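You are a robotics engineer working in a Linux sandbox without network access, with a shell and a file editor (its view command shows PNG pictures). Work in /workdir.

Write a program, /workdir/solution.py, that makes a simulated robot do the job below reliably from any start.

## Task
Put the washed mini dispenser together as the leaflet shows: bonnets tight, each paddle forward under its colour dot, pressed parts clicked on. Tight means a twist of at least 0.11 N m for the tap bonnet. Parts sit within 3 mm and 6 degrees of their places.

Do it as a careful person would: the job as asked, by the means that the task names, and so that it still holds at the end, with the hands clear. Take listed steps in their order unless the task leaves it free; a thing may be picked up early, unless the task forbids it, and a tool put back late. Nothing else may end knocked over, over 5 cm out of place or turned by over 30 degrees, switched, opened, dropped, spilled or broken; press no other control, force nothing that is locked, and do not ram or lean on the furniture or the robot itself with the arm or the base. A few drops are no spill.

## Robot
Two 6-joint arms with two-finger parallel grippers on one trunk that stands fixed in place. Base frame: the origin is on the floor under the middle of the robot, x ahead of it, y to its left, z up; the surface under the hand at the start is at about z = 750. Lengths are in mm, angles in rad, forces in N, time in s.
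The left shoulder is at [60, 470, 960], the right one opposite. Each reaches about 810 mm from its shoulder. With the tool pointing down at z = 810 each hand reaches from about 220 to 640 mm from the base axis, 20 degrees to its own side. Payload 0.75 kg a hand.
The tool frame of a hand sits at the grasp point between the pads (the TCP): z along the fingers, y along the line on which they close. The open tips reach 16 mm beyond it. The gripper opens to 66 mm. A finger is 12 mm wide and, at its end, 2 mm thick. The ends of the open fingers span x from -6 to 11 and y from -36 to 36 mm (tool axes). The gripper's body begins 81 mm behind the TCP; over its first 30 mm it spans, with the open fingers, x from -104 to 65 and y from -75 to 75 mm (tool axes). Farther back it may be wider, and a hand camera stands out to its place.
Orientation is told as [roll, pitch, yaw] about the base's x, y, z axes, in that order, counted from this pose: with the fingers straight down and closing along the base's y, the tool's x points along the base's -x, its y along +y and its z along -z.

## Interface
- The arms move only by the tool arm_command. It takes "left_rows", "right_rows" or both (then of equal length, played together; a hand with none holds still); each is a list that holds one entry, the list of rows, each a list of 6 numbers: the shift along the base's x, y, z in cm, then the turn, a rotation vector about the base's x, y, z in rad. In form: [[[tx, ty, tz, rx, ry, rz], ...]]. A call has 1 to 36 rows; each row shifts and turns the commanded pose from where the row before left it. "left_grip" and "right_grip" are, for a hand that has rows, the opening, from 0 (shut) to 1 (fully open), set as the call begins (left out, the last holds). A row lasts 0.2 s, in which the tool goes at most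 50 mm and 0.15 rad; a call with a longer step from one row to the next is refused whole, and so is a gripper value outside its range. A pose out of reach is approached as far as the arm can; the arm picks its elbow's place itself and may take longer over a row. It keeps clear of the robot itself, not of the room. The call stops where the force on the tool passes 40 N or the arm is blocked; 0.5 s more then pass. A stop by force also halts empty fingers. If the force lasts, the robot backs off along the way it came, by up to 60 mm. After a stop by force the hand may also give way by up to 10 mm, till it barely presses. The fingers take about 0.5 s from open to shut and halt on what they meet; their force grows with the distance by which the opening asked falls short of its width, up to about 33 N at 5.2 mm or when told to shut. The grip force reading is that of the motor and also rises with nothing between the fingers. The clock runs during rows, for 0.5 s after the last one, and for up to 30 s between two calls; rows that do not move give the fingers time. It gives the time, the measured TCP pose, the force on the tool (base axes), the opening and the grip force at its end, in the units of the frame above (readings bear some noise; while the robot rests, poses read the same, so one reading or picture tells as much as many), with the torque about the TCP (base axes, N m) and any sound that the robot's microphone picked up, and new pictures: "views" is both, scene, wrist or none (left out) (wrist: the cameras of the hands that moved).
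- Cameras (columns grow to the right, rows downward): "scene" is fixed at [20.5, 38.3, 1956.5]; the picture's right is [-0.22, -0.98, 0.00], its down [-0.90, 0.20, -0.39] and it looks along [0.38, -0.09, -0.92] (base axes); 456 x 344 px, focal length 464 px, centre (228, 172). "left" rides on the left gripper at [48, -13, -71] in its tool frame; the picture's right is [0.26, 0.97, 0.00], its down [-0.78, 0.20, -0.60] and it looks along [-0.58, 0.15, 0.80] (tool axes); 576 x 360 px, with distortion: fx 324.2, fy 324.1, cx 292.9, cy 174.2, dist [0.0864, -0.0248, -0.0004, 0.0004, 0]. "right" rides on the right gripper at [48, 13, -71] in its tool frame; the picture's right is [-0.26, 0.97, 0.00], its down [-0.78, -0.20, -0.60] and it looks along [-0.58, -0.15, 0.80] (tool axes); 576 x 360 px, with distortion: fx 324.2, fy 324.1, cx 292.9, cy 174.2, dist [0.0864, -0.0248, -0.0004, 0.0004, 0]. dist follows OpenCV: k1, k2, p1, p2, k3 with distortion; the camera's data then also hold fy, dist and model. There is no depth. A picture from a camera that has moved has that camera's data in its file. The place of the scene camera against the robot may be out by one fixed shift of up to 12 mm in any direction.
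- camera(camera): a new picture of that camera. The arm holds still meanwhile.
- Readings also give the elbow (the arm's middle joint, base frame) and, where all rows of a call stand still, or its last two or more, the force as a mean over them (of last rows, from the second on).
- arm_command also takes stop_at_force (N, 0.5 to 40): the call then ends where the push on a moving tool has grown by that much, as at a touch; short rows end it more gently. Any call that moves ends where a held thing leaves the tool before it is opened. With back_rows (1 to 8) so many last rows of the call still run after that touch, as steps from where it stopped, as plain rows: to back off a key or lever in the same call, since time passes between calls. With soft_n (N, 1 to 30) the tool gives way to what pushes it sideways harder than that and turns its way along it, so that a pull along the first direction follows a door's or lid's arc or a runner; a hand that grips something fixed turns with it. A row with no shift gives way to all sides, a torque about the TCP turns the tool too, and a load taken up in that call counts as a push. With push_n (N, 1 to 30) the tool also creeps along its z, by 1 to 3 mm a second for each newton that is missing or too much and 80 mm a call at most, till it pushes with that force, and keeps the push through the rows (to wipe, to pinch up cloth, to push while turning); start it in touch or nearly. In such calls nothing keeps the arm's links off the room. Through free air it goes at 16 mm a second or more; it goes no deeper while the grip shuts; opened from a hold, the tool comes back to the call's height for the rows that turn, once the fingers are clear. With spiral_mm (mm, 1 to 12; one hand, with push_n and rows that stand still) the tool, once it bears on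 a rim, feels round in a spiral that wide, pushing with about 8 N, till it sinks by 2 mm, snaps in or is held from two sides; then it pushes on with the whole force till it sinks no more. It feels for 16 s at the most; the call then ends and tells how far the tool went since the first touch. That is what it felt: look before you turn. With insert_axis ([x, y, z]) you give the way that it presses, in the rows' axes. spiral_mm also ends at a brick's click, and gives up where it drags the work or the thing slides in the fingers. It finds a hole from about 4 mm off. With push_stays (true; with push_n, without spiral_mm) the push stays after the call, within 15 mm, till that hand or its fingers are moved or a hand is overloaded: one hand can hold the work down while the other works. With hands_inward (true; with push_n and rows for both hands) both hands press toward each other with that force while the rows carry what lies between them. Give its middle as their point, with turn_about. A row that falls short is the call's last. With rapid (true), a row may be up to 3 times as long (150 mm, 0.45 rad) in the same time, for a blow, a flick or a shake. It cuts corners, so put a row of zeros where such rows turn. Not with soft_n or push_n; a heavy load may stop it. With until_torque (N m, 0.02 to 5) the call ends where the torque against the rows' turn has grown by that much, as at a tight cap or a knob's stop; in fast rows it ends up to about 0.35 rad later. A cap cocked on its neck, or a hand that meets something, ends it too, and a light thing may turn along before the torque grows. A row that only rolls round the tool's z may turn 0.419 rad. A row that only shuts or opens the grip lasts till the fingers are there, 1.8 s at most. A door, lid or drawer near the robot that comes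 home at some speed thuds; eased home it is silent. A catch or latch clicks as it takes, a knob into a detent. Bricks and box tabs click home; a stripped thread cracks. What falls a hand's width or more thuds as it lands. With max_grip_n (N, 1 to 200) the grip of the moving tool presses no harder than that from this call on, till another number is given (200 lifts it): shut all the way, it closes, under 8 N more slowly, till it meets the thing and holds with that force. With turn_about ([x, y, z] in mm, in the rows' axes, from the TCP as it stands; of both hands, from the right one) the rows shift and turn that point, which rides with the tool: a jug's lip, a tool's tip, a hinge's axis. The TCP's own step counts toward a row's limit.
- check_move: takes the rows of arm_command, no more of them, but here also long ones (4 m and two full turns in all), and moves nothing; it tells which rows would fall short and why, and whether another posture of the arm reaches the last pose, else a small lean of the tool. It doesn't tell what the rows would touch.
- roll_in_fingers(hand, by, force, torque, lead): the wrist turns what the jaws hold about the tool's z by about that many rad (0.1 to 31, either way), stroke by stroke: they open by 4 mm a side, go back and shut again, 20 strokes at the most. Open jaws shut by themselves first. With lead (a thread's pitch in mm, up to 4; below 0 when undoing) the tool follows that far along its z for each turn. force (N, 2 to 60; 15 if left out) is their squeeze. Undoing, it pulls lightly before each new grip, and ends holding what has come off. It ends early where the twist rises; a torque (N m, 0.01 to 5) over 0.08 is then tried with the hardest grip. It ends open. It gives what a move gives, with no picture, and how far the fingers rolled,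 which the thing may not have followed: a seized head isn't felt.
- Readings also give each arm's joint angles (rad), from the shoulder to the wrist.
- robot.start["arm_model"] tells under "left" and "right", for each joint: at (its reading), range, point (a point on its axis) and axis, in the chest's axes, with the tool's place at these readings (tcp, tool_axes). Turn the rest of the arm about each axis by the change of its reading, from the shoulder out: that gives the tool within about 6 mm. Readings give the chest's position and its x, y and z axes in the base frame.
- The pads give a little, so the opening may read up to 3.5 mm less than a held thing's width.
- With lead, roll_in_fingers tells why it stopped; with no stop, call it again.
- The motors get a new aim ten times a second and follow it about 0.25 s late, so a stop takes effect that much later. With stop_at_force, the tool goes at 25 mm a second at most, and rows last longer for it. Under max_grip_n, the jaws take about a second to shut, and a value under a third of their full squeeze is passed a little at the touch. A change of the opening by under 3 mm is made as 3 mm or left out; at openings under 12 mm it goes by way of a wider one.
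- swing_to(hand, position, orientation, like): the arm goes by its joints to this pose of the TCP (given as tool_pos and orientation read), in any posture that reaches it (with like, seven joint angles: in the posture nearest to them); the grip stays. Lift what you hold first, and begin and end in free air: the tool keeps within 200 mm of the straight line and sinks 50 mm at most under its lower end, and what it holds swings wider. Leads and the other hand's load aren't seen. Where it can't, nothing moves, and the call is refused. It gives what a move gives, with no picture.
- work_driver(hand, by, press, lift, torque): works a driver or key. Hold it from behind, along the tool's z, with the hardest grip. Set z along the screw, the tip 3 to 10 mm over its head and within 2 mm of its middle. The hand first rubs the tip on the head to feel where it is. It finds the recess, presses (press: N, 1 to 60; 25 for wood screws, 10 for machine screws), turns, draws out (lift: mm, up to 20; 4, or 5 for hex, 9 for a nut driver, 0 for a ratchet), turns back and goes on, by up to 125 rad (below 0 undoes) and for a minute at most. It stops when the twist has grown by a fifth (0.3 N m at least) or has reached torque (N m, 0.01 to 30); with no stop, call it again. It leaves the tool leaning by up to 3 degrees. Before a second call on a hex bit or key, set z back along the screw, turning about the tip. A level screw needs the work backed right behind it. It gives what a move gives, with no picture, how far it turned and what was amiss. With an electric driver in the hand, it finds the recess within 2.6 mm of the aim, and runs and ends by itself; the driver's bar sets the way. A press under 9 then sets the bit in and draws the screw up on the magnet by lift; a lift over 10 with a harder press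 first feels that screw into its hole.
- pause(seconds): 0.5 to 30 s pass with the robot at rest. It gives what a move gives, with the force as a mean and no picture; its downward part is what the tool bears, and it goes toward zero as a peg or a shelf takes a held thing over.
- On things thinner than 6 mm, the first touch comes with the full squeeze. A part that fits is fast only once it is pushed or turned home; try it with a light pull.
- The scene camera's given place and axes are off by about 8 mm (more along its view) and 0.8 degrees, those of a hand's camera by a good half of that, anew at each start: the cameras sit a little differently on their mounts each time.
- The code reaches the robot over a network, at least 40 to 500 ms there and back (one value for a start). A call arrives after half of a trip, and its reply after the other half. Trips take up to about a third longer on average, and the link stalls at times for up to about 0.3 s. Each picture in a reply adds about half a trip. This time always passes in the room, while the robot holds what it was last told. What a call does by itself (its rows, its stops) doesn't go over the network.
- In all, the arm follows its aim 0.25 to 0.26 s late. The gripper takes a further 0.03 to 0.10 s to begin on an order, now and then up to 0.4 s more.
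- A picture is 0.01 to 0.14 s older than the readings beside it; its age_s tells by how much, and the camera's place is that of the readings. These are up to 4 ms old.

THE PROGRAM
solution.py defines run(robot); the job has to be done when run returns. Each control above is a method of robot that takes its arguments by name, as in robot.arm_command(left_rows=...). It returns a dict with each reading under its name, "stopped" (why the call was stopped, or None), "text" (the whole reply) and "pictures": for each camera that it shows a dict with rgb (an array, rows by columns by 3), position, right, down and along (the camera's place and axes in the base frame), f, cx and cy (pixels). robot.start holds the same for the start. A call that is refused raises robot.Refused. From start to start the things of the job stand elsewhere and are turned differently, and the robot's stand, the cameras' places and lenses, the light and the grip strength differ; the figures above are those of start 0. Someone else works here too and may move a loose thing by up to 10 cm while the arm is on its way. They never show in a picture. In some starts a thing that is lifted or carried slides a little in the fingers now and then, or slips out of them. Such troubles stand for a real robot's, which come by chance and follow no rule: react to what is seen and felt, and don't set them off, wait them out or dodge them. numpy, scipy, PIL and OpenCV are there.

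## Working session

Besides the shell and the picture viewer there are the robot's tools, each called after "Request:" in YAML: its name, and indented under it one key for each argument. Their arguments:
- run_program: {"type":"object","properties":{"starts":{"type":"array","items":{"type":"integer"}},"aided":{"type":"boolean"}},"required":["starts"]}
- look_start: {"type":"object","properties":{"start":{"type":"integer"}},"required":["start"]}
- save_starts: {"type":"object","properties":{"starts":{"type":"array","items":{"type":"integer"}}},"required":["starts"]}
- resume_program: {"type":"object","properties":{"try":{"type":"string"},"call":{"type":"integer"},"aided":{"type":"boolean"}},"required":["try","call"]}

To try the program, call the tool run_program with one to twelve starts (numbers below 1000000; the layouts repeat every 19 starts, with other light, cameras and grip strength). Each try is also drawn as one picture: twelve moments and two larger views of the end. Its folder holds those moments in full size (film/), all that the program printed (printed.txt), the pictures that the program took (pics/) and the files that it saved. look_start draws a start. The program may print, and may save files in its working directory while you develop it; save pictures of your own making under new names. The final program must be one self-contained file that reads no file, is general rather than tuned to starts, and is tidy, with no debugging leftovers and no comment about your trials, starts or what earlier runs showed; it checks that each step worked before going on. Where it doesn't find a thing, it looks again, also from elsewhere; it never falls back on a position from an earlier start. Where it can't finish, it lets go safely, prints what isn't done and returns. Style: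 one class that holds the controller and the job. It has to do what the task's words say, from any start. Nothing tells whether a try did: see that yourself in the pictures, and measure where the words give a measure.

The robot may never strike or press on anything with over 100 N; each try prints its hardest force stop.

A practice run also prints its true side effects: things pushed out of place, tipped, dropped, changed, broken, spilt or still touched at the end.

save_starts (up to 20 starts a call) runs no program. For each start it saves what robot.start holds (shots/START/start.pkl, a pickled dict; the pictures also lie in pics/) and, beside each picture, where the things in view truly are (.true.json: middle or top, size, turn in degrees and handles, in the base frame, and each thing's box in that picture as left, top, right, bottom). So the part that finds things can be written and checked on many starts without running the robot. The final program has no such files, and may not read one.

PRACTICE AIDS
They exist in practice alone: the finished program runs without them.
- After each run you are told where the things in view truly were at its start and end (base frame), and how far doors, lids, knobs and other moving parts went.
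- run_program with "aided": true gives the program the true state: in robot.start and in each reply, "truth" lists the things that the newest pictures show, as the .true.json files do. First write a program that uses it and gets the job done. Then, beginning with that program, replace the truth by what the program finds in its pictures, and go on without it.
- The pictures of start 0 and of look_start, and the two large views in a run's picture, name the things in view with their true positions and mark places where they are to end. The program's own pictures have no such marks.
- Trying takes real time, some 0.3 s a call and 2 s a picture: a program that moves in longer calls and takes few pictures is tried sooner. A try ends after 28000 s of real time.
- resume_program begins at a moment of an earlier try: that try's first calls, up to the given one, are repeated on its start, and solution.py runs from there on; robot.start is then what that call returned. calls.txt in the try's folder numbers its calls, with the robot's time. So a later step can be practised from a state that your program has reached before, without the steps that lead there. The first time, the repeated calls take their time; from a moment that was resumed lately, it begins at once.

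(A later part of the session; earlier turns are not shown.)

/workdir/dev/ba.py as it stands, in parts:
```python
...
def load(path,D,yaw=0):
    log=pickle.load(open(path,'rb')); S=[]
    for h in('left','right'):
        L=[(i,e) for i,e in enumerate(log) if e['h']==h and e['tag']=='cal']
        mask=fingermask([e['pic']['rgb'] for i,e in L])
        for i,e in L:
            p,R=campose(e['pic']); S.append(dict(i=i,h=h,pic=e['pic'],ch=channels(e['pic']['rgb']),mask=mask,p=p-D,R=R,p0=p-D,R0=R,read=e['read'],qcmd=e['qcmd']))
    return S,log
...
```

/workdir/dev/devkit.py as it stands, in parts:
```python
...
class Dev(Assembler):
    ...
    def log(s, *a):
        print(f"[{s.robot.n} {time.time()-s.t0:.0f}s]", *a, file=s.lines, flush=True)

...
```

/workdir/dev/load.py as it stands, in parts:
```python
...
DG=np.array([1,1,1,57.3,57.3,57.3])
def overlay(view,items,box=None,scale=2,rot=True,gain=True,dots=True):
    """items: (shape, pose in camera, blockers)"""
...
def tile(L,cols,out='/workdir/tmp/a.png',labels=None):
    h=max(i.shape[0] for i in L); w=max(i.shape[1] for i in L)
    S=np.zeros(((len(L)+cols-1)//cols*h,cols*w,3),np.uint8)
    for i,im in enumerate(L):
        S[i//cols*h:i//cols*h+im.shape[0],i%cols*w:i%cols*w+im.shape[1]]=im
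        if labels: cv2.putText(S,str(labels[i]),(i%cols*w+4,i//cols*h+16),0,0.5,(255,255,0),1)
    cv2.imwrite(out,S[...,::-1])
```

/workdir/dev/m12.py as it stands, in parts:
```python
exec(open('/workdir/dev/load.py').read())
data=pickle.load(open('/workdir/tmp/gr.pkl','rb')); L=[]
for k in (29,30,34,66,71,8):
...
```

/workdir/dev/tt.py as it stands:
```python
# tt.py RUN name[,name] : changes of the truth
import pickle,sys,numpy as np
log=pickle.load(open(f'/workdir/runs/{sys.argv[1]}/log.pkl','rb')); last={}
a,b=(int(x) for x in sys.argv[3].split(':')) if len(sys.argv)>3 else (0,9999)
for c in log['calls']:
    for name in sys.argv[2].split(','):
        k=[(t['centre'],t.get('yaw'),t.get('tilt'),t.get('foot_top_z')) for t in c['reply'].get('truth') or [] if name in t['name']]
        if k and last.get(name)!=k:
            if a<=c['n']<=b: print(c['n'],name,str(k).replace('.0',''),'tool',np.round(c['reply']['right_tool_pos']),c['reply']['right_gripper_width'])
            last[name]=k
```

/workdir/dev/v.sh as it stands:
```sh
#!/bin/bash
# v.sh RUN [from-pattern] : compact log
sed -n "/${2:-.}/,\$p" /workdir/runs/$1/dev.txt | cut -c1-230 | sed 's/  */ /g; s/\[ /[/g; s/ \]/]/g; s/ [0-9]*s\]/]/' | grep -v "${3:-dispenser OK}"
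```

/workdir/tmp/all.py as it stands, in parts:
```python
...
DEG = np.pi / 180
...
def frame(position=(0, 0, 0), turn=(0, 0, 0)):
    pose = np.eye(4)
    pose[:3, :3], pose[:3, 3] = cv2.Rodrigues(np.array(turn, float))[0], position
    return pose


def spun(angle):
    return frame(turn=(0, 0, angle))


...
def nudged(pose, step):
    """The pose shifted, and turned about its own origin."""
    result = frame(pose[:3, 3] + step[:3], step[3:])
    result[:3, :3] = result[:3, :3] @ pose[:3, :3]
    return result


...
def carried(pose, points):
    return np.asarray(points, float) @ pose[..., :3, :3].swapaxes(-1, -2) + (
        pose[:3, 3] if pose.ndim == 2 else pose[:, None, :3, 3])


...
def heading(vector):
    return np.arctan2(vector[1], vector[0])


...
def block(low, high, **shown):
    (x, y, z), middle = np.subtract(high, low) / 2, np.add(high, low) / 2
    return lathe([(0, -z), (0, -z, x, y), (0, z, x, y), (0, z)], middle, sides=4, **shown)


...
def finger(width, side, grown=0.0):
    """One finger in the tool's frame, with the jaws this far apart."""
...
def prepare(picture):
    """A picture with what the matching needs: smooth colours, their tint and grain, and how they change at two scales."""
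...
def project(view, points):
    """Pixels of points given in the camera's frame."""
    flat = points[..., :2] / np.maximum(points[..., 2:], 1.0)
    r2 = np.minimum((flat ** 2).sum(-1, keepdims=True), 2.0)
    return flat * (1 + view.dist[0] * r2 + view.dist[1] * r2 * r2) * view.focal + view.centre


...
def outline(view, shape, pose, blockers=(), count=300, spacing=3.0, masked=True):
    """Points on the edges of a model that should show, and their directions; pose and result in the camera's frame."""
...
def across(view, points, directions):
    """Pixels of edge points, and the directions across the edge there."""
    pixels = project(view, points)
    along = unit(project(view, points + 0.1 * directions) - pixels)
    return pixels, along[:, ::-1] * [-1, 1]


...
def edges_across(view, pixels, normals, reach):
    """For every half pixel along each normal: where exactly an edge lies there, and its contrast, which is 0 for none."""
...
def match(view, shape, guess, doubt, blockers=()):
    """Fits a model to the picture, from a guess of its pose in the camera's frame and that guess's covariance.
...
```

View /workdir/tmp/a.png

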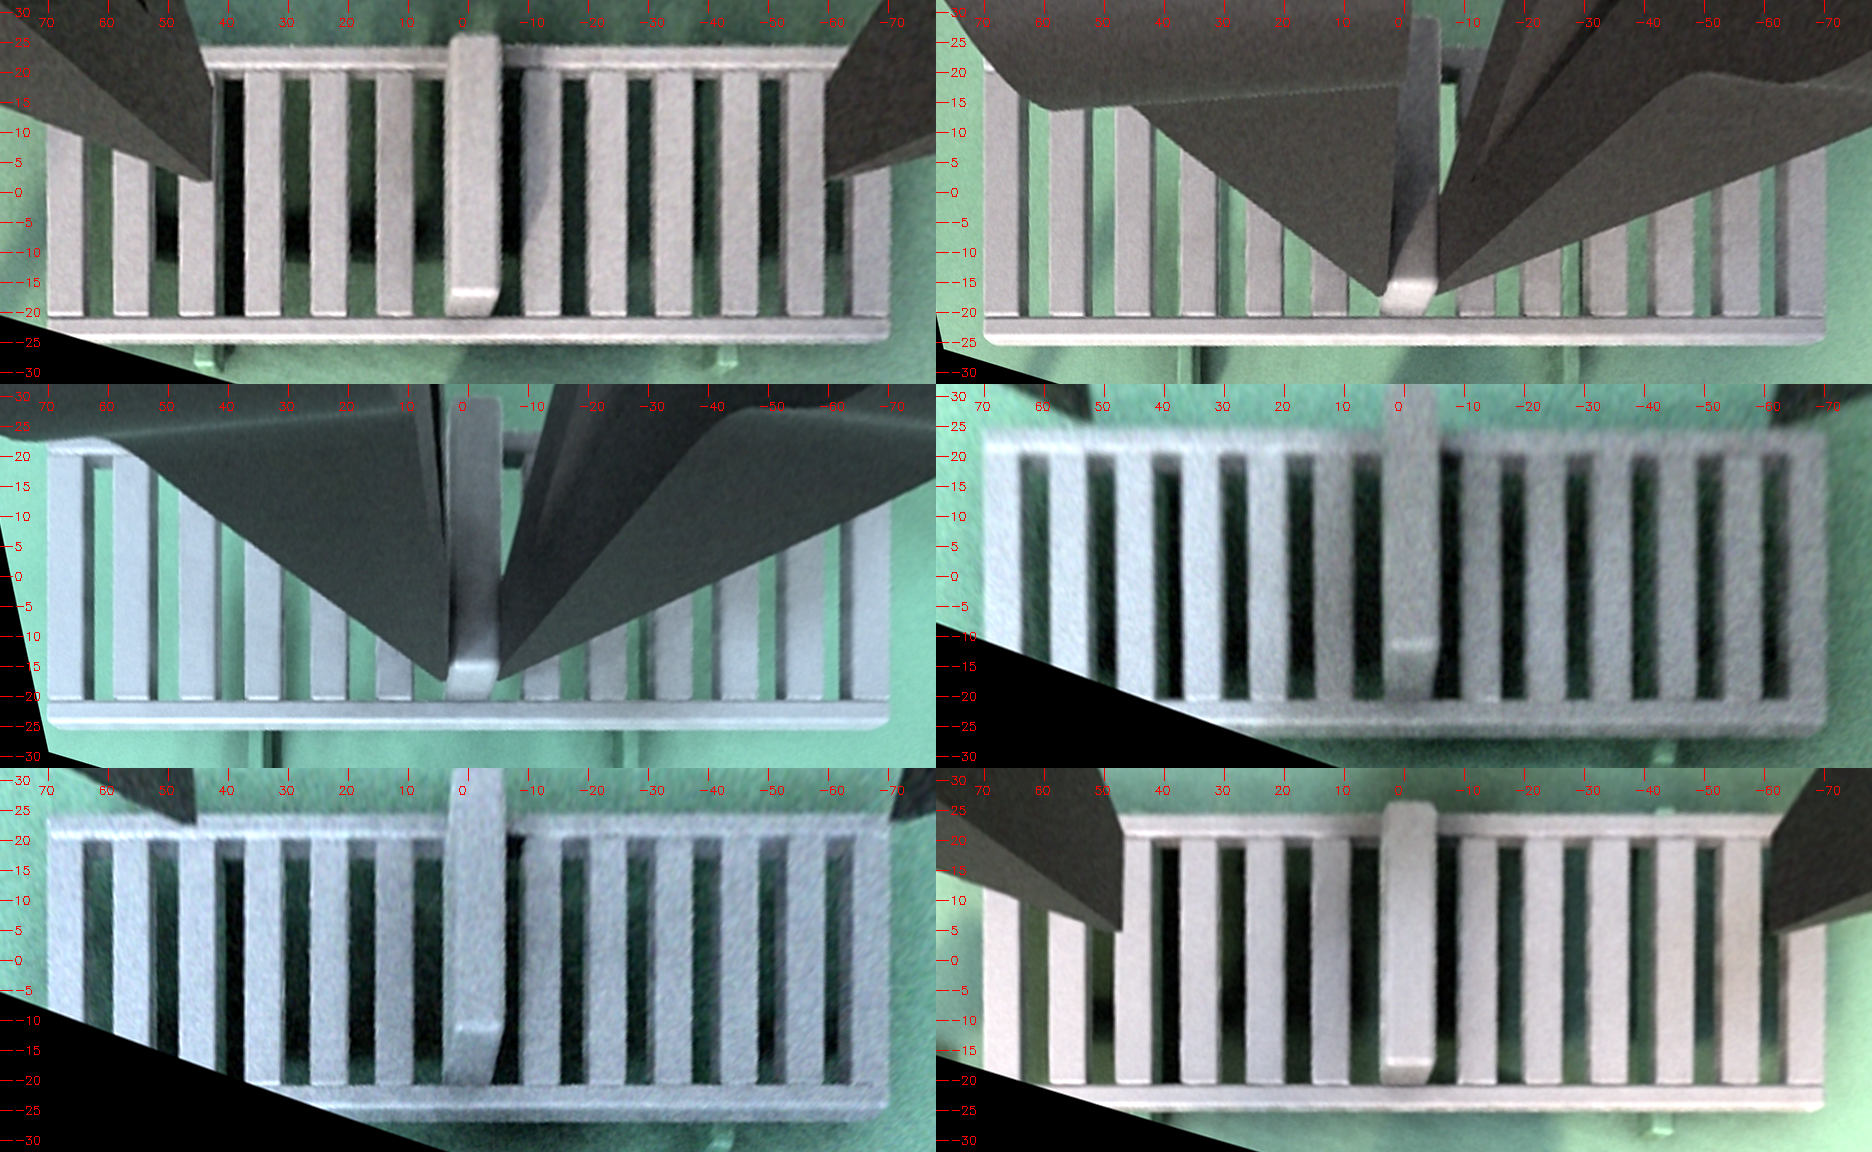

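```bash
cd /workdir; cat > dev/m13.py <<'E'
exec(open('/workdir/dev/load.py').read())
data=pickle.load(open('/workdir/tmp/gr.pkl','rb'))
def shape(p):
    hw,pitch,first,zt,zb,xi,xo,yo,rt,rb,hx,hy,hz=p
    solids=[block((-hx,-hy,zb),(hx,hy,hz),marks=(2,))]
    for s in (1,-1):
        solids+=[block((min(s*xi,s*xo),-yo,rb),(max(s*xi,s*xo),yo,rt),marks=())]
        solids+=[block((-xi-1,s*(first+k*pitch)-hw,zb),(xi+1,s*(first+k*pitch)+hw,zt),marks=()) for k in range(6)]
    return Record(**{key: np.concatenate([vars(s)[key] for s in solids]) for key in vars(solids[0])})
p=np.array([3,11,12,3.6,0.5,20.5,24.3,70.2,3.8,0.5,20.4,3.7,13.5]); sp=np.array([.5,.2,.5,.5,.3,.5,.5,.5,.5,.3,.5,.5,.5]); p0=p.copy()
V=[]; sh=shape(p)
for k in (0,1,2,4,8,9,10,12,29,30,31,33,34,36,37,45,46,66,67,71,74,76,78,3,11):
    run,i,pic,cam,T,w,tool,tr=data[k]; v=prepare(pic)
    for side in (1,-1):
        c=carried(tool,finger(w,side,0.8).faces).reshape(-1,3); cv2.fillConvexPoly(v.free,cv2.convexHull(project(v,c[c[:,2]>3]).astype(np.int32)),0)
    W=cam@T
    if w>60: W=frame((*W[:2,3],tr['foot_top_z'][0]))@spun(heading(W[:2,0]))
    ax=np.kron(np.eye(2),inv(cam)[:3,:3]); t=time.time()
    f=match(v,sh,inv(cam)@W,ax@np.diag(np.array([3,3,1.5,.02,.02,.03])**2)@ax.T)
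    print(k,run,i,w,'%.2f'%f.share,f.count,f.step*DG,'%.1fs'%(time.time()-t))
    if f.share>0.6: V.append(Record(v=v,cam=cam,W=cam@nudged(inv(cam)@W,f.step),x=np.zeros(6),name=(k,run,i),z=tr['foot_top_z'][0] if w>60 else None))
sx=np.array([3,3,1,.02,.02,.05])
for it,reach in enumerate((2,2,1.5,1.5,1.2)):
    sh=shape(p); shs=[shape(p+0.01*sp*e) for e in np.eye(len(p))]
    N=len(p)+6*len(V); H=np.diag(np.r_[1/sp**2,np.tile(1/sx**2,len(V))]); g=-H@np.r_[p-p0,np.concatenate([a.x for a in V])]; res=[]
    for k,a in enumerate(V):
        T=inv(a.cam)@nudged(a.W,a.x)
        P,D=outline(a.v,sh,T,count=400,spacing=1.5)
        u,nr=across(a.v,P,D); gaps,con=edges_across(a.v,u,nr,reach)
        j=(np.log(con+1e-30)-(gaps/(0.7*reach))**2).argmax(1); t=gaps[j*0+np.arange(len(j)),j]; c=con[np.arange(len(j)),j]
        L=carried(inv(T),P); A,B=sh.edges[:,0],sh.edges[:,1]
        s=np.clip(((L[:,None]-A)*(B-A)).sum(2)/((B-A)**2).sum(1),0,1); e=norm(L[:,None]-A-s[...,None]*(B-A),axis=2).argmin(1); s=s[np.arange(len(e)),e][:,None]
        J=np.zeros((len(P),N))
        for m,s2 in enumerate(shs): J[:,m]=((project(a.v,carried(T,s2.edges[e,0]*(1-s)+s2.edges[e,1]*s))-u)*nr).sum(1)/(0.01*sp[m])
        for m in range(6): J[:,len(p)+6*k+m]=((project(a.v,carried(inv(a.cam)@nudged(a.W,a.x+1e-4*np.eye(6)[m]),L))-u)*nr).sum(1)/1e-4
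        w=c**2/(c**2+.04**2)/(1+(t/(0.3*reach))**2)/0.6**2*0.1
        H+=J.T*w@J; g+=J.T@(w*t); res.append(np.mean((abs(t)<1)&(c>.02)))
    dx=np.linalg.solve(H,g); p+=dx[:len(p)]
    for k,a in enumerate(V): a.x+=dx[len(p)+6*k:][:6]
    print(np.mean(res).round(3),p, '%.3f'%p[1])
for a,r in zip(V,res): W=nudged(a.W,a.x); print(a.name,round(r,2),W[:3,3],a.z,W[:2,2]/DEG)
sh=shape(p); sh.points=sh.faces.reshape(-1,3)
tile([overlay(a.v,[(sh,inv(a.cam)@nudged(a.W,a.x),())],scale=1.5) for a in (V[2],V[3],V[9],V[10],V[13],V[17])],2)
E
python3 dev/m13.py
```

```text
0 start100 58 66.0 0.74 457 [-0.58  0.39 -1.73  0.4  -0.8  -0.85] 0.1s
1 start100 59 6.8 0.83 251 [-0.    0.15 -0.59 -0.27 -0.06  0.01] 0.1s
2 start100 60 66.0 0.82 436 [-0.7  -0.15 -0.71  0.04  0.5  -0.92] 0.1s
4 start100 62 6.8 0.82 304 [ 0.13  0.17 -0.75 -0.1  -0.18 -0.08] 0.1s
8 start101 70 66.0 0.79 449 [-0.03 -0.14 -0.23  0.39 -0.05 -0.08] 0.1s
9 start101 71 6.8 0.88 238 [ 0.3   0.08 -0.54 -0.27 -0.42 -0.1 ] 0.1s
10 start101 72 66.0 0.82 439 [-0.13 -1.46 -0.86  0.39 -0.04  0.09] 0.1s
12 start101 74 6.8 0.78 251 [ 0.79  1.09  1.42 -1.53  0.01  0.08] 0.1s
29 start103 74 65.9 0.84 447 [-0.04 -0.5   0.14  0.31 -0.11 -0.12] 0.1s
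30 start103 75 6.7 0.90 261 [ 0.09  0.11 -0.55 -0.11 -0.21 -0.06] 0.1s
31 start103 76 65.6 0.85 387 [ 0.94 -3.71 -4.12  0.06 -0.28 -0.07] 0.1s
33 start106 57 66.0 0.80 452 [-0.23  0.02 -0.49  0.28 -0.29 -0.2 ] 0.1s
34 start106 58 6.8 0.92 260 [ 0.02  0.14 -0.6  -0.12 -0.11 -0.04] 0.1s
36 start106 60 65.7 0.89 459 [-1.02 -0.59 -2.71  0.4   0.72 -0.38] 0.1s
37 start106 61 6.8 0.62 302 [ 1.6  -0.93  1.93  0.26  0.55  0.18] 0.1s
45 start106 69 66.0 0.88 444 [-0.45 -0.01 -1.03  0.3   0.2  -0.22] 0.1s
46 start106 70 66.0 0.88 463 [-0.49  0.08 -1.18  0.42  0.2  -0.2 ] 0.1s
66 start107 63 65.9 0.78 453 [-0.63 -0.14 -0.72  0.42  0.21 -0.52] 0.1s
67 start107 64 6.6 0.85 316 [ 0.06  0.16 -0.9  -0.08 -0.18 -0.15] 0.1s
71 8_start3 9 65.9 0.93 433 [-0.04 -0.06 -0.64  0.13 -0.13 -0.11] 0.1s
74 9_start3 0 65.9 0.87 437 [-0.01  0.04 -0.51  0.31 -0.19 -0.11] 0.1s
76 9_start3 2 65.9 0.88 432 [ 0.01  0.18 -1.07  0.59 -0.24  0.13] 0.1s
78 9_start3 4 6.8 0.83 283 [ 0.2   0.11 -0.64 -0.1  -0.1  -0.1 ] 0.1s
3 start100 61 66.0 0.81 461 [-0.18 -0.29 -1.37  0.17  0.25  0.02] 0.1s
11 start101 73 66.0 0.86 445 [-0.19 -0.69  0.08 -0.48 -0.17  0.12] 0.1s
0.832 [ 3.07 10.96 12.18  3.47  0.64 20.49 24.2  69.97  3.65  0.47 20.26  3.82 13.34] 10.955
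0.866 [ 3.09 10.94 12.24  3.43  0.68 20.48 24.17 69.88  3.61  0.46 20.21  3.89 13.28] 10.940
0.873 [ 3.1  10.93 12.26  3.42  0.71 20.49 24.18 69.87  3.58  0.46 20.22  3.92 13.25] 10.933
0.871 [ 3.11 10.93 12.26  3.42  0.73 20.49 24.18 69.85  3.56  0.45 20.22  3.94 13.22] 10.929
0.874 [ 3.11 10.93 12.26  3.42  0.75 20.49 24.19 69.85  3.54  0.45 20.23  3.94 13.22] 10.927
(0, 'start100', 58) 0.78 [ 426.81 -446.82  763.41] 762.0 [0.67 0.68]
(1, 'start100', 59) 0.9 [ 425.16 -445.95  796.89] None [-0.78  0.06]
(2, 'start100', 60) 0.85 [ 299.59 -123.81  750.43] 750.0 [-0.1 -0.1]
(4, 'start100', 62) 0.89 [ 298.08 -126.82  786.05] None [-3.21  0.62]
(8, 'start101', 70) 0.84 [ 579.73 -336.15  762.06] 762.0 [ 0.09 -0.03]
(9, 'start101', 71) 0.91 [ 578.3 -337.2  795.1] None [-0.49 -0.07]
(10, 'start101', 72) 0.89 [402.7  -13.96 749.65] 750.0 [-0.47  0.12]
(12, 'start101', 74) 0.76 [404.77 -17.17 782.23] None [-0.77  0.27]
(29, 'start103', 74) 0.89 [ 518.56 -284.07  761.48] 762.0 [ 0.17 -0.04]
(30, 'start103', 75) 0.92 [ 517.7  -284.28  794.89] None [-0.4  -0.33]
(31, 'start103', 76) 0.89 [347.65 -18.81 750.7 ] 750.0 [ 0.06 -0.52]
(33, 'start106', 57) 0.82 [ 437.01 -376.2   762.34] 762.0 [-0.01  0.09]
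(34, 'start106', 58) 0.94 [ 436.2  -378.09  797.23] None [-0.95 -0.07]
(36, 'start106', 60) 0.95 [292.8  -34.47 750.54] 750.0 [ 0.01 -0.15]
(37, 'start106', 61) 0.62 [299.97 -36.56 783.36] None [ 0.7  -2.06]
(45, 'start106', 69) 0.94 [293.86 -30.27 750.36] 750.0 [0.05 0.06]
(46, 'start106', 70) 0.92 [293.67 -30.29 750.48] 750.0 [ 0.08 -0.05]
(66, 'start107', 63) 0.83 [ 533.32 -287.1   762.05] 762.0 [0.13 0.35]
(67, 'start107', 64) 0.93 [ 533.65 -287.09  796.52] None [-1.46  0.97]
(71, '8_start3', 9) 0.93 [ 430.62 -282.87  762.16] 762.0 [-0.23  0.13]
(74, '9_start3', 0) 0.88 [ 430.7  -282.78  762.39] 762.0 [-0.04  0.04]
(76, '9_start3', 2) 0.94 [294.67 -18.99 750.67] 750.0 [ 0.35 -0.11]
(78, '9_start3', 4) 0.91 [294.26 -20.34 786.22] None [-1.25 -0.58]
(3, 'start100', 61) 0.88 [ 297.95 -123.93  750.28] 750.0 [-0.25 -0.26]
(11, 'start101', 73) 0.83 [401.38 -13.53 749.29] 750.0 [-0.76  0.11]
```

View /workdir/tmp/a.png

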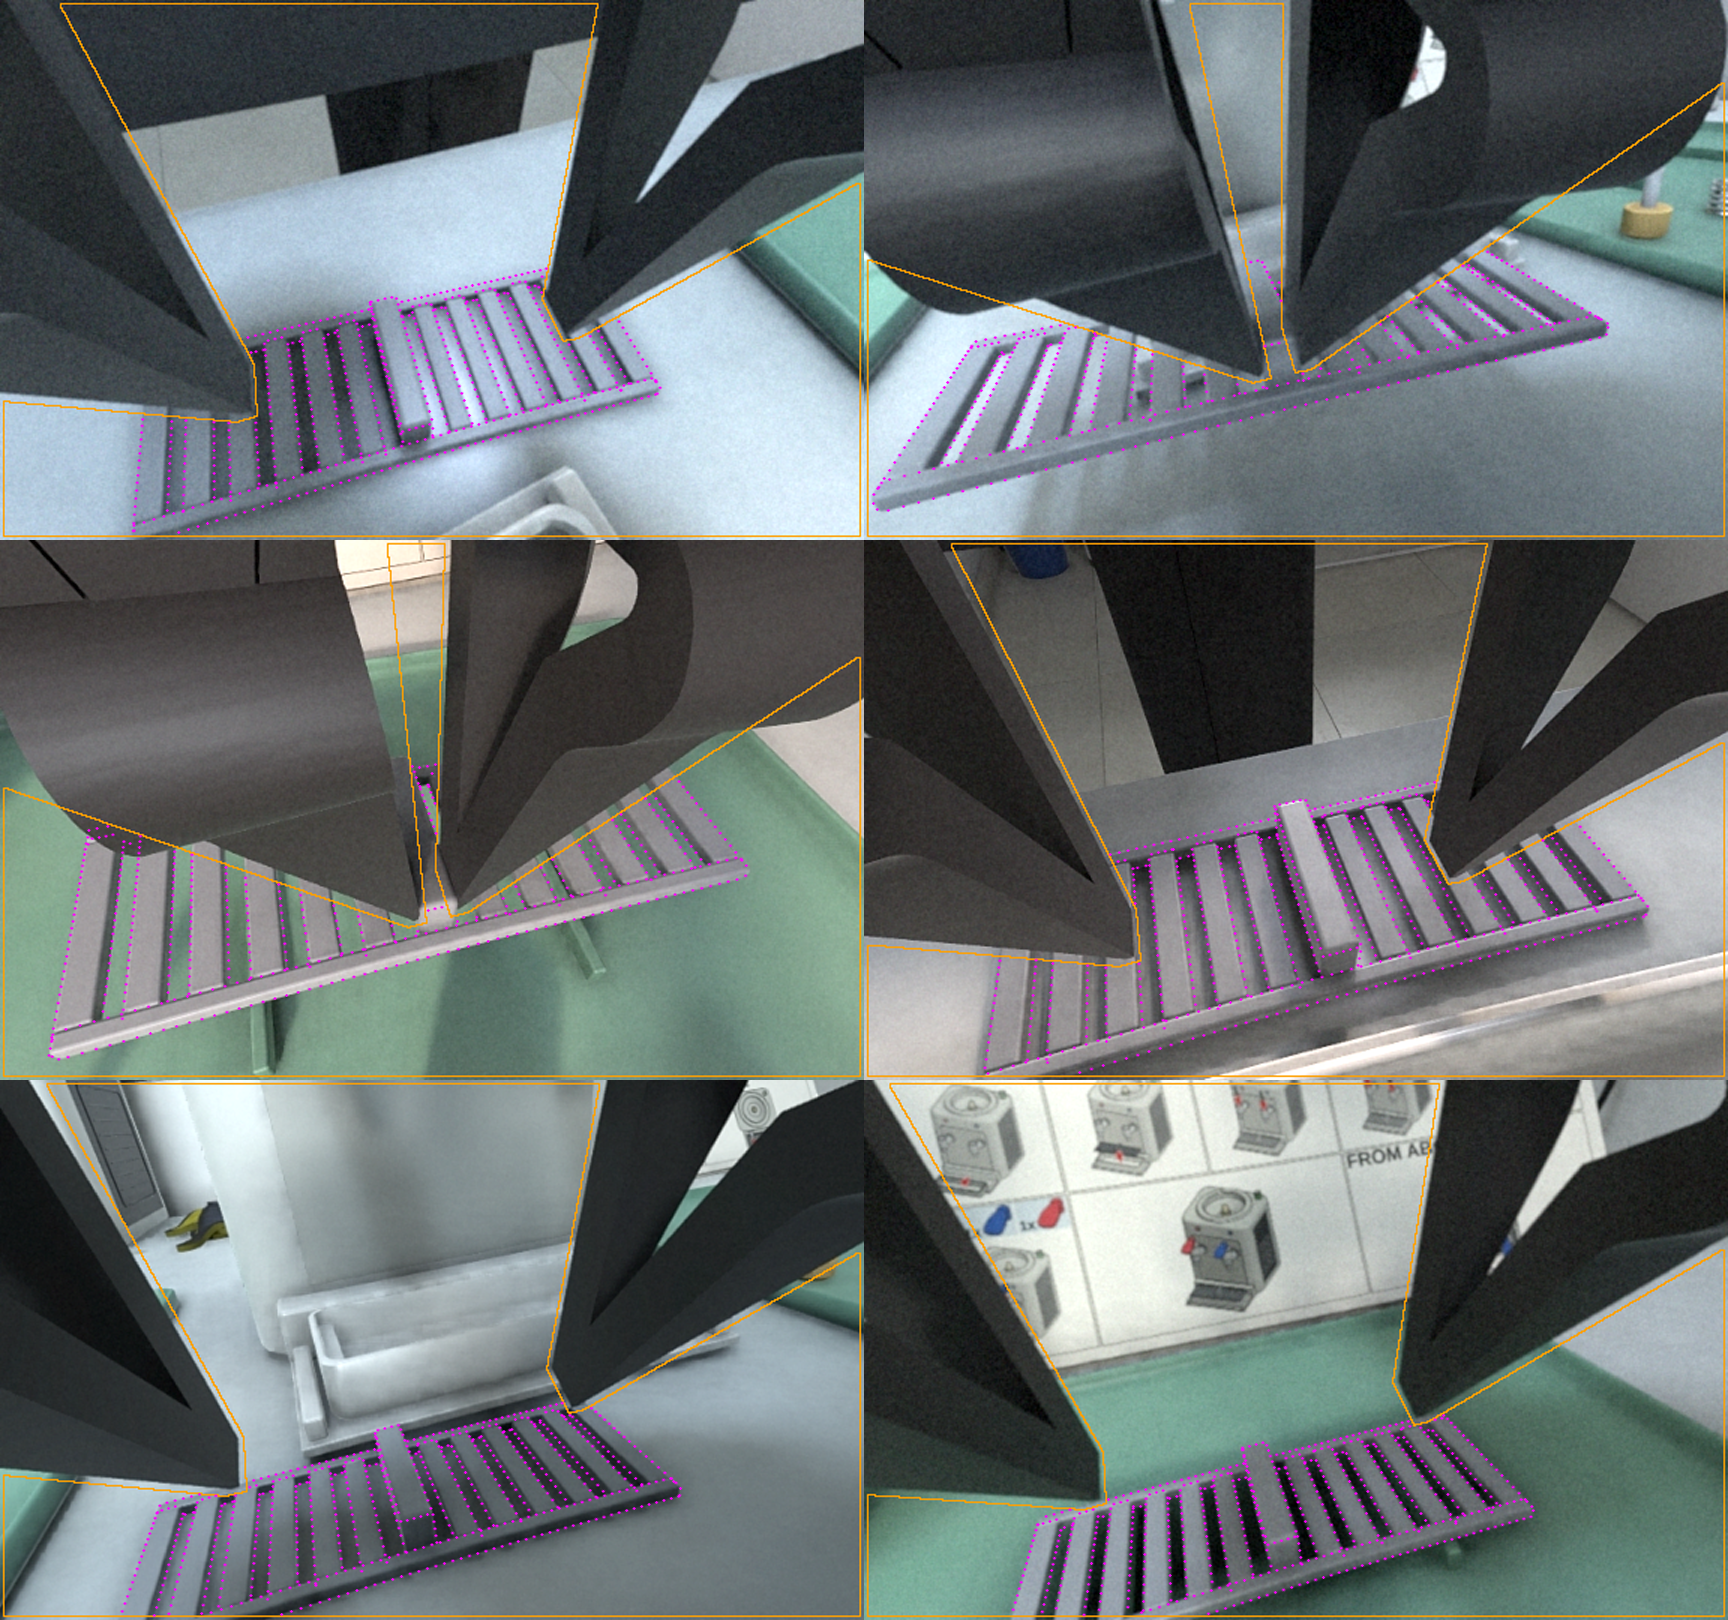

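```bash
cd /workdir; dev/v.sh 032_start101 "STEP 5" "route\|^.[0-9]*. spot\|plan\|NO None" | cut -c1-175 | sed -n 10,62p;  python3 dev/tt.py 032_start101 "pan" 270:380 | cut -c1-100
```

```text
[308] pic 73 right grille OK share 0.61 n 302 surprise 2.0 step [0.69 1.03 0.2 0.3 -0.09 0.14]
[311] at grasp [0.57 0.42 1.09 -0.02 -0.28 0.43]
[312] width 6.8 33.3
[314] pic 74 right grille OK share 0.86 n 214 surprise 2.8 step [0.09 0.3 0.31 2.98 -1.07 -0.02]
[314] pic 74 right grille OK share 0.85 n 194 surprise 3.8 step [2.06 3.6 0.06 2.48 2.13 0.81]
[314] pic 74 right grille OK share 0.77 n 207 surprise 2.0 step [0.34 1.12 2.17 5.6 -1.12 -0.3]
[314] spin merit 2.4269274978304276
[316] pic 75 right pan OK share 0.86 n 180 surprise 0.8 step [0.19 -0.2 0.36 0.08 0.12 -0.02]
[316] pic 75 right grille OK share 0.93 n 212 surprise 0.8 step [0.01 -0.01 -0. 0.17 -0.12 0.08]
[316] seen F [-2.4 -3.1 0.2] w 6.8 q3 1.23 lag [-5. 6. -1. 1. 2. 3.] part [-0.08 3.17 37.19 -1.02 -0.84 -0.72] Tz 0.04 <[482.0, -45.0, 820.0] yaw 86.0 tilt 1 z [812.0, 829.0]>
[319] pic 76 right pan OK share 0.95 n 157 surprise 2.6 step [0.89 -0.05 -0.32 0.16 -0.06 0.13]
[319] pic 76 right grille OK share 0.89 n 212 surprise 0.8 step [-0.05 -0.01 -0. 0.01 -0.05 0.13]
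[319] seen F [-0.5 -1.1 3.1] w 6.8 q3 1.24 lag [-0. 24. 1. -3. 2. -2.] part [0.12 0.64 12.47 -0.43 -0.74 -0.14] Tz -0.12 <[482.0, -47.0, 796.0] yaw 86.0 tilt 1 z [788.0, 804.0
[320] settled F [-4.8 -6.1 2.2] w 6.8 q3 1.24 lag [0. 21. -0. 0. 0. -0.] part [-0.5 -0.26 8.39 -0.21 -0.41 -0.14] Tz 0.01 <[482.0, -48.0, 792.0] yaw 86.0 tilt 1 z [784.0, 800.
[321] lower 8 0 0 F [0.1 -0.2 3.4] w 6.8 q3 1.24 lag [0. 21. -0. -4. 2. -1.] part [-0.37 0.98 -0.04 -0.18 -0.38 0.37] Tz -0.09 <[482.0, -47.0, 784.0] yaw 87.0 tilt 1 z [776.0,
[325] pic 77 right grille OK share 0.81 n 238 surprise 1.7 step [-0.18 1.86 -2.73 -1.6 0.79 0.42]
[325] let go [-1.77 -0.08 2.72 -1.65 -0.32 0.43] <[481.0, -48.0, 783.0] yaw 87.0 tilt 0 z [776.0, 790.0]>
[325] misfit grille [-1.77 -0.08 2.72 -1.65 -0.32 0.43] <[481.0, -48.0, 783.0] yaw 87.0 tilt 0 z [776.0, 790.0]> <[571.0, -54.0, 870.0] yaw -93.0 tilt 0 z [750.0, 989.0]>
[327] pic 78 right grille OK share 0.80 n 239 surprise 1.5 step [0.1 0.02 -0.56 0.03 -0.11 -0.09]
[327] pic 78 right plunger OK share 0.92 n 79 surprise 1.1 step [0.42 0.12 0.84 -0.04 0.12 0.]
[329] at grasp [0.78 -0.33 -0.64 -0. 0.03 0.2]
[330] width 6.8 33.1
[332] pic 79 right grille OK share 0.73 n 207 surprise 4.2 step [1.17 1.84 0.18 0.23 4.86 1.52]
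[332] pic 79 right grille OK share 0.91 n 233 surprise 2.5 step [-0.23 -2.41 2.62 1.27 -0.61 -0.3]
[332] spin merit 2.5687502176600367
[334] pic 80 right pan OK share 0.90 n 138 surprise 2.0 step [-0.42 -0.2 -0.92 0.01 -0.13 0.11]
[334] pic 80 right grille OK share 0.89 n 232 surprise 0.2 step [-0.01 0.01 -0. 0.02 -0.02 0.01]
[334] seen F [-2.8 -3.1 2.2] w 6.8 q3 1.25 lag [-2. 21. -1. -1. 2. -3.] part [0.56 0.38 30.28 -0.78 -0.56 -0.71] Tz 0.03 <[481.0, -48.0, 814.0] yaw 86.0 tilt 1 z [806.0, 822.0
[337] pic 81 right pan OK share 0.94 n 139 surprise 2.8 step [-0.07 -0.9 -0.56 0.13 -0.05 0.14]
[337] pic 81 right grille OK share 0.89 n 233 surprise 0.4 step [-0.03 -0.02 0. -0.05 -0. 0.04]
[337] seen F [-6. -8.1 2.3] w 6.8 q3 1.25 lag [-4. 17. 1. 1. -5. -0.] part [-0.06 -1.05 8.9 -0.31 0.02 -0.27] Tz -0.08 <[481.0, -49.0, 792.0] yaw 86.0 tilt 0 z [785.0, 799.0]>
[342] settled F [0. -0.1 0.3] w 6.8 q3 1.25 lag [0. 9. 0. -5. -0. 0.] part [-0.43 0.64 7.01 -0.19 -0.49 -0.62] Tz -0.01 <[480.0, -48.0, 790.0] yaw 86.0 tilt 1 z [782.0, 798.0]
[343] lower 8 0 0 F [-4.7 -4.4 5.] w 6.8 q3 1.25 lag [0. 26. -2. 0. -1. -1.] part [0.11 0.35 2.09 -0.37 -0.2 -0.21] Tz -0.05 <[481.0, -47.0, 786.0] yaw 86.0 tilt 2 z [776.0, 7
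[344] lower 8 0.0 0 F [-2.3 -1.8 6.6] w 7.0 q3 1.25 lag [0. 25. 0. 0. 0. -2.] part [0.06 0.35 2.07 -0.37 -0.25 -0.32] Tz -0.08 <[481.0, -47.0, 786.0] yaw 86.0 tilt 2 z [776.0,
[345] lower 8 2.5 0 F [-0.2 1.2 8.7] w 7.0 q3 1.25 lag [0. 32. 3. 4. 2. 0.] part [0.23 0.54 2.17 -0.42 -0.28 -0.27] Tz -0.1 <[481.0, -47.0, 786.0] yaw 87.0 tilt 2 z [776.0, 79
[346] lower 8 5.0 0 F [2. 4.6 11.4] w 6.8 q3 1.25 lag [-2. 38. 5. 11. 5. -4.] part [0.38 1.96 2.78 -0.73 -0.44 -0.1] Tz -0.12 <[482.0, -47.0, 786.0] yaw 87.0 tilt 3 z [776.0, 
[347] lower 8 7.5 0 F [1.2 2.6 13.7] w 6.8 q3 1.25 lag [-0. 43. 6. 13. 8. -7.] part [0.54 0.85 1.36 -0.82 -0.3 -0.32] Tz -0.05 <[482.0, -47.0, 786.0] yaw 87.0 tilt 3 z [776.0,
[351] pic 82 right grille OK share 0.78 n 311 surprise 2.0 step [0.51 1.66 -3.45 -1.56 0.46 -0.16]
[351] let go [-1.12 1.08 5.42 -1.51 0.43 -0.27] <[482.0, -47.0, 786.0] yaw 86.0 tilt 2 z [776.0, 796.0]>
[351] misfit grille [-1.12 1.08 5.42 -1.51 0.43 -0.27] <[482.0, -47.0, 786.0] yaw 86.0 tilt 2 z [776.0, 796.0]> <[571.0, -54.0, 870.0] yaw -93.0 tilt 0 z [750.0, 989.0]>
[353] pic 83 right grille OK share 0.70 n 299 surprise 1.8 step [-0.1 -0.53 0.63 -0.02 0.03 0.06]
[353] pic 83 right plunger OK share 0.90 n 78 surprise 0.5 step [-0.23 -0.13 0.13 0. 0. 0.03]
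[355] at grasp [0.9 -0.06 -1.05 0.06 0.3 0.42]
[356] width 6.8 33.1
[358] pic 84 right grille OK share 0.92 n 228 surprise 4.9 step [0.59 -1.55 2.97 1.84 0.9 2.21]
[358] pic 84 right grille OK share 0.92 n 228 surprise 3.4 step [0.61 -1.56 3.03 1.82 0.91 2.22]
[358] pic 84 right grille OK share 0.74 n 214 surprise 2.7 step [1.24 -0.13 3.7 5.74 -0.08 1.5]
[358] spin merit -1.820801812247543
[360] pic 85 right pan OK share 0.89 n 147 surprise 1.2 step [-0.54 0.04 0.34 -0.01 -0.07 -0.01]
[360] pic 85 right grille OK share 0.91 n 228 surprise 0.5 step [-0.02 0.01 0.01 -0.03 -0.06 -0.07]
[360] seen F [-6.5 -9.4 2.2] w 6.8 q3 1.25 lag [4. 23. -13. -2. 7. -5.] part [-1.15 -0.53 29.79 -0.77 -0.63 -1.04] Tz 0.04 <[480.0, -49.0, 813.0] yaw 85.0 tilt 1 z [805.0, 821
[363] pic 86 right pan OK share 0.94 n 144 surprise 3.0 step [0.06 -0.97 -0.81 0.14 -0.03 0.06]
[363] pic 86 right grille NO share 0.65 n 232 surprise 6.2 step [-0.06 -0.51 0.07 0.43 0.31 -1.15]
271 pan [([669, -327, 801], -87, 0, [789, 814])] tool [ 644. -326.  817.] 1.8
272 pan [([669, -327, 802], -87, 0, [789, 814])] tool [ 644. -326.  818.] 1.8
273 pan [([455, -49, 803], -93, 1, [791, 816])] tool [426. -41. 818.] 1.8
275 pan [([458, -47, 794], -94, 1, [781, 807])] tool [429. -40. 809.] 1.8
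276 pan [([458, -48, 786], -94, 1, [774, 799])] tool [428. -40. 801.] 1.8
277 pan [([457, -48, 786], -94, 1, [773, 799])] tool [428. -40. 801.] 1.8
278 pan [([457, -48, 785], -94, 1, [772, 798])] tool [428. -40. 800.] 1.8
279 pan [([457, -48, 784], -94, 1, [771, 796])] tool [428. -41. 798.] 1.8
280 pan [([456, -49, 775], -93, 0, [762, 787])] tool [427. -42. 790.] 1.8
281 pan [([457, -47, 771], -94, 1, [759, 784])] tool [428. -40. 786.] 1.8
282 pan [([457, -48, 771], -94, 1, [759, 784])] tool [428. -40. 786.] 1.8
283 pan [([457, -48, 770], -94, 0, [758, 782])] tool [428. -40. 786.] 16.9
287 pan [([483, -48, 770], -93, 0, [758, 782])] tool [436. -46. 779.] 0.0
321 pan [([482, -48, 770], -94, 0, [758, 782])] tool [459. -45. 797.] 6.8
331 pan [([481, -49, 770], -94, 0, [758, 782])] tool [457. -45. 835.] 6.8
345 pan [([481, -48, 770], -94, 0, [758, 782])] tool [458. -45. 804.] 7.0
346 pan [([482, -48, 770], -94, 0, [758, 782])] tool [458. -45. 804.] 6.8
373 pan [([481, -48, 770], -94, 0, [758, 782])] tool [454. -46. 800.] 6.8
374 pan [([481, -48, 770], -93, 0, [758, 782])] tool [453. -47. 800.] 6.8
```

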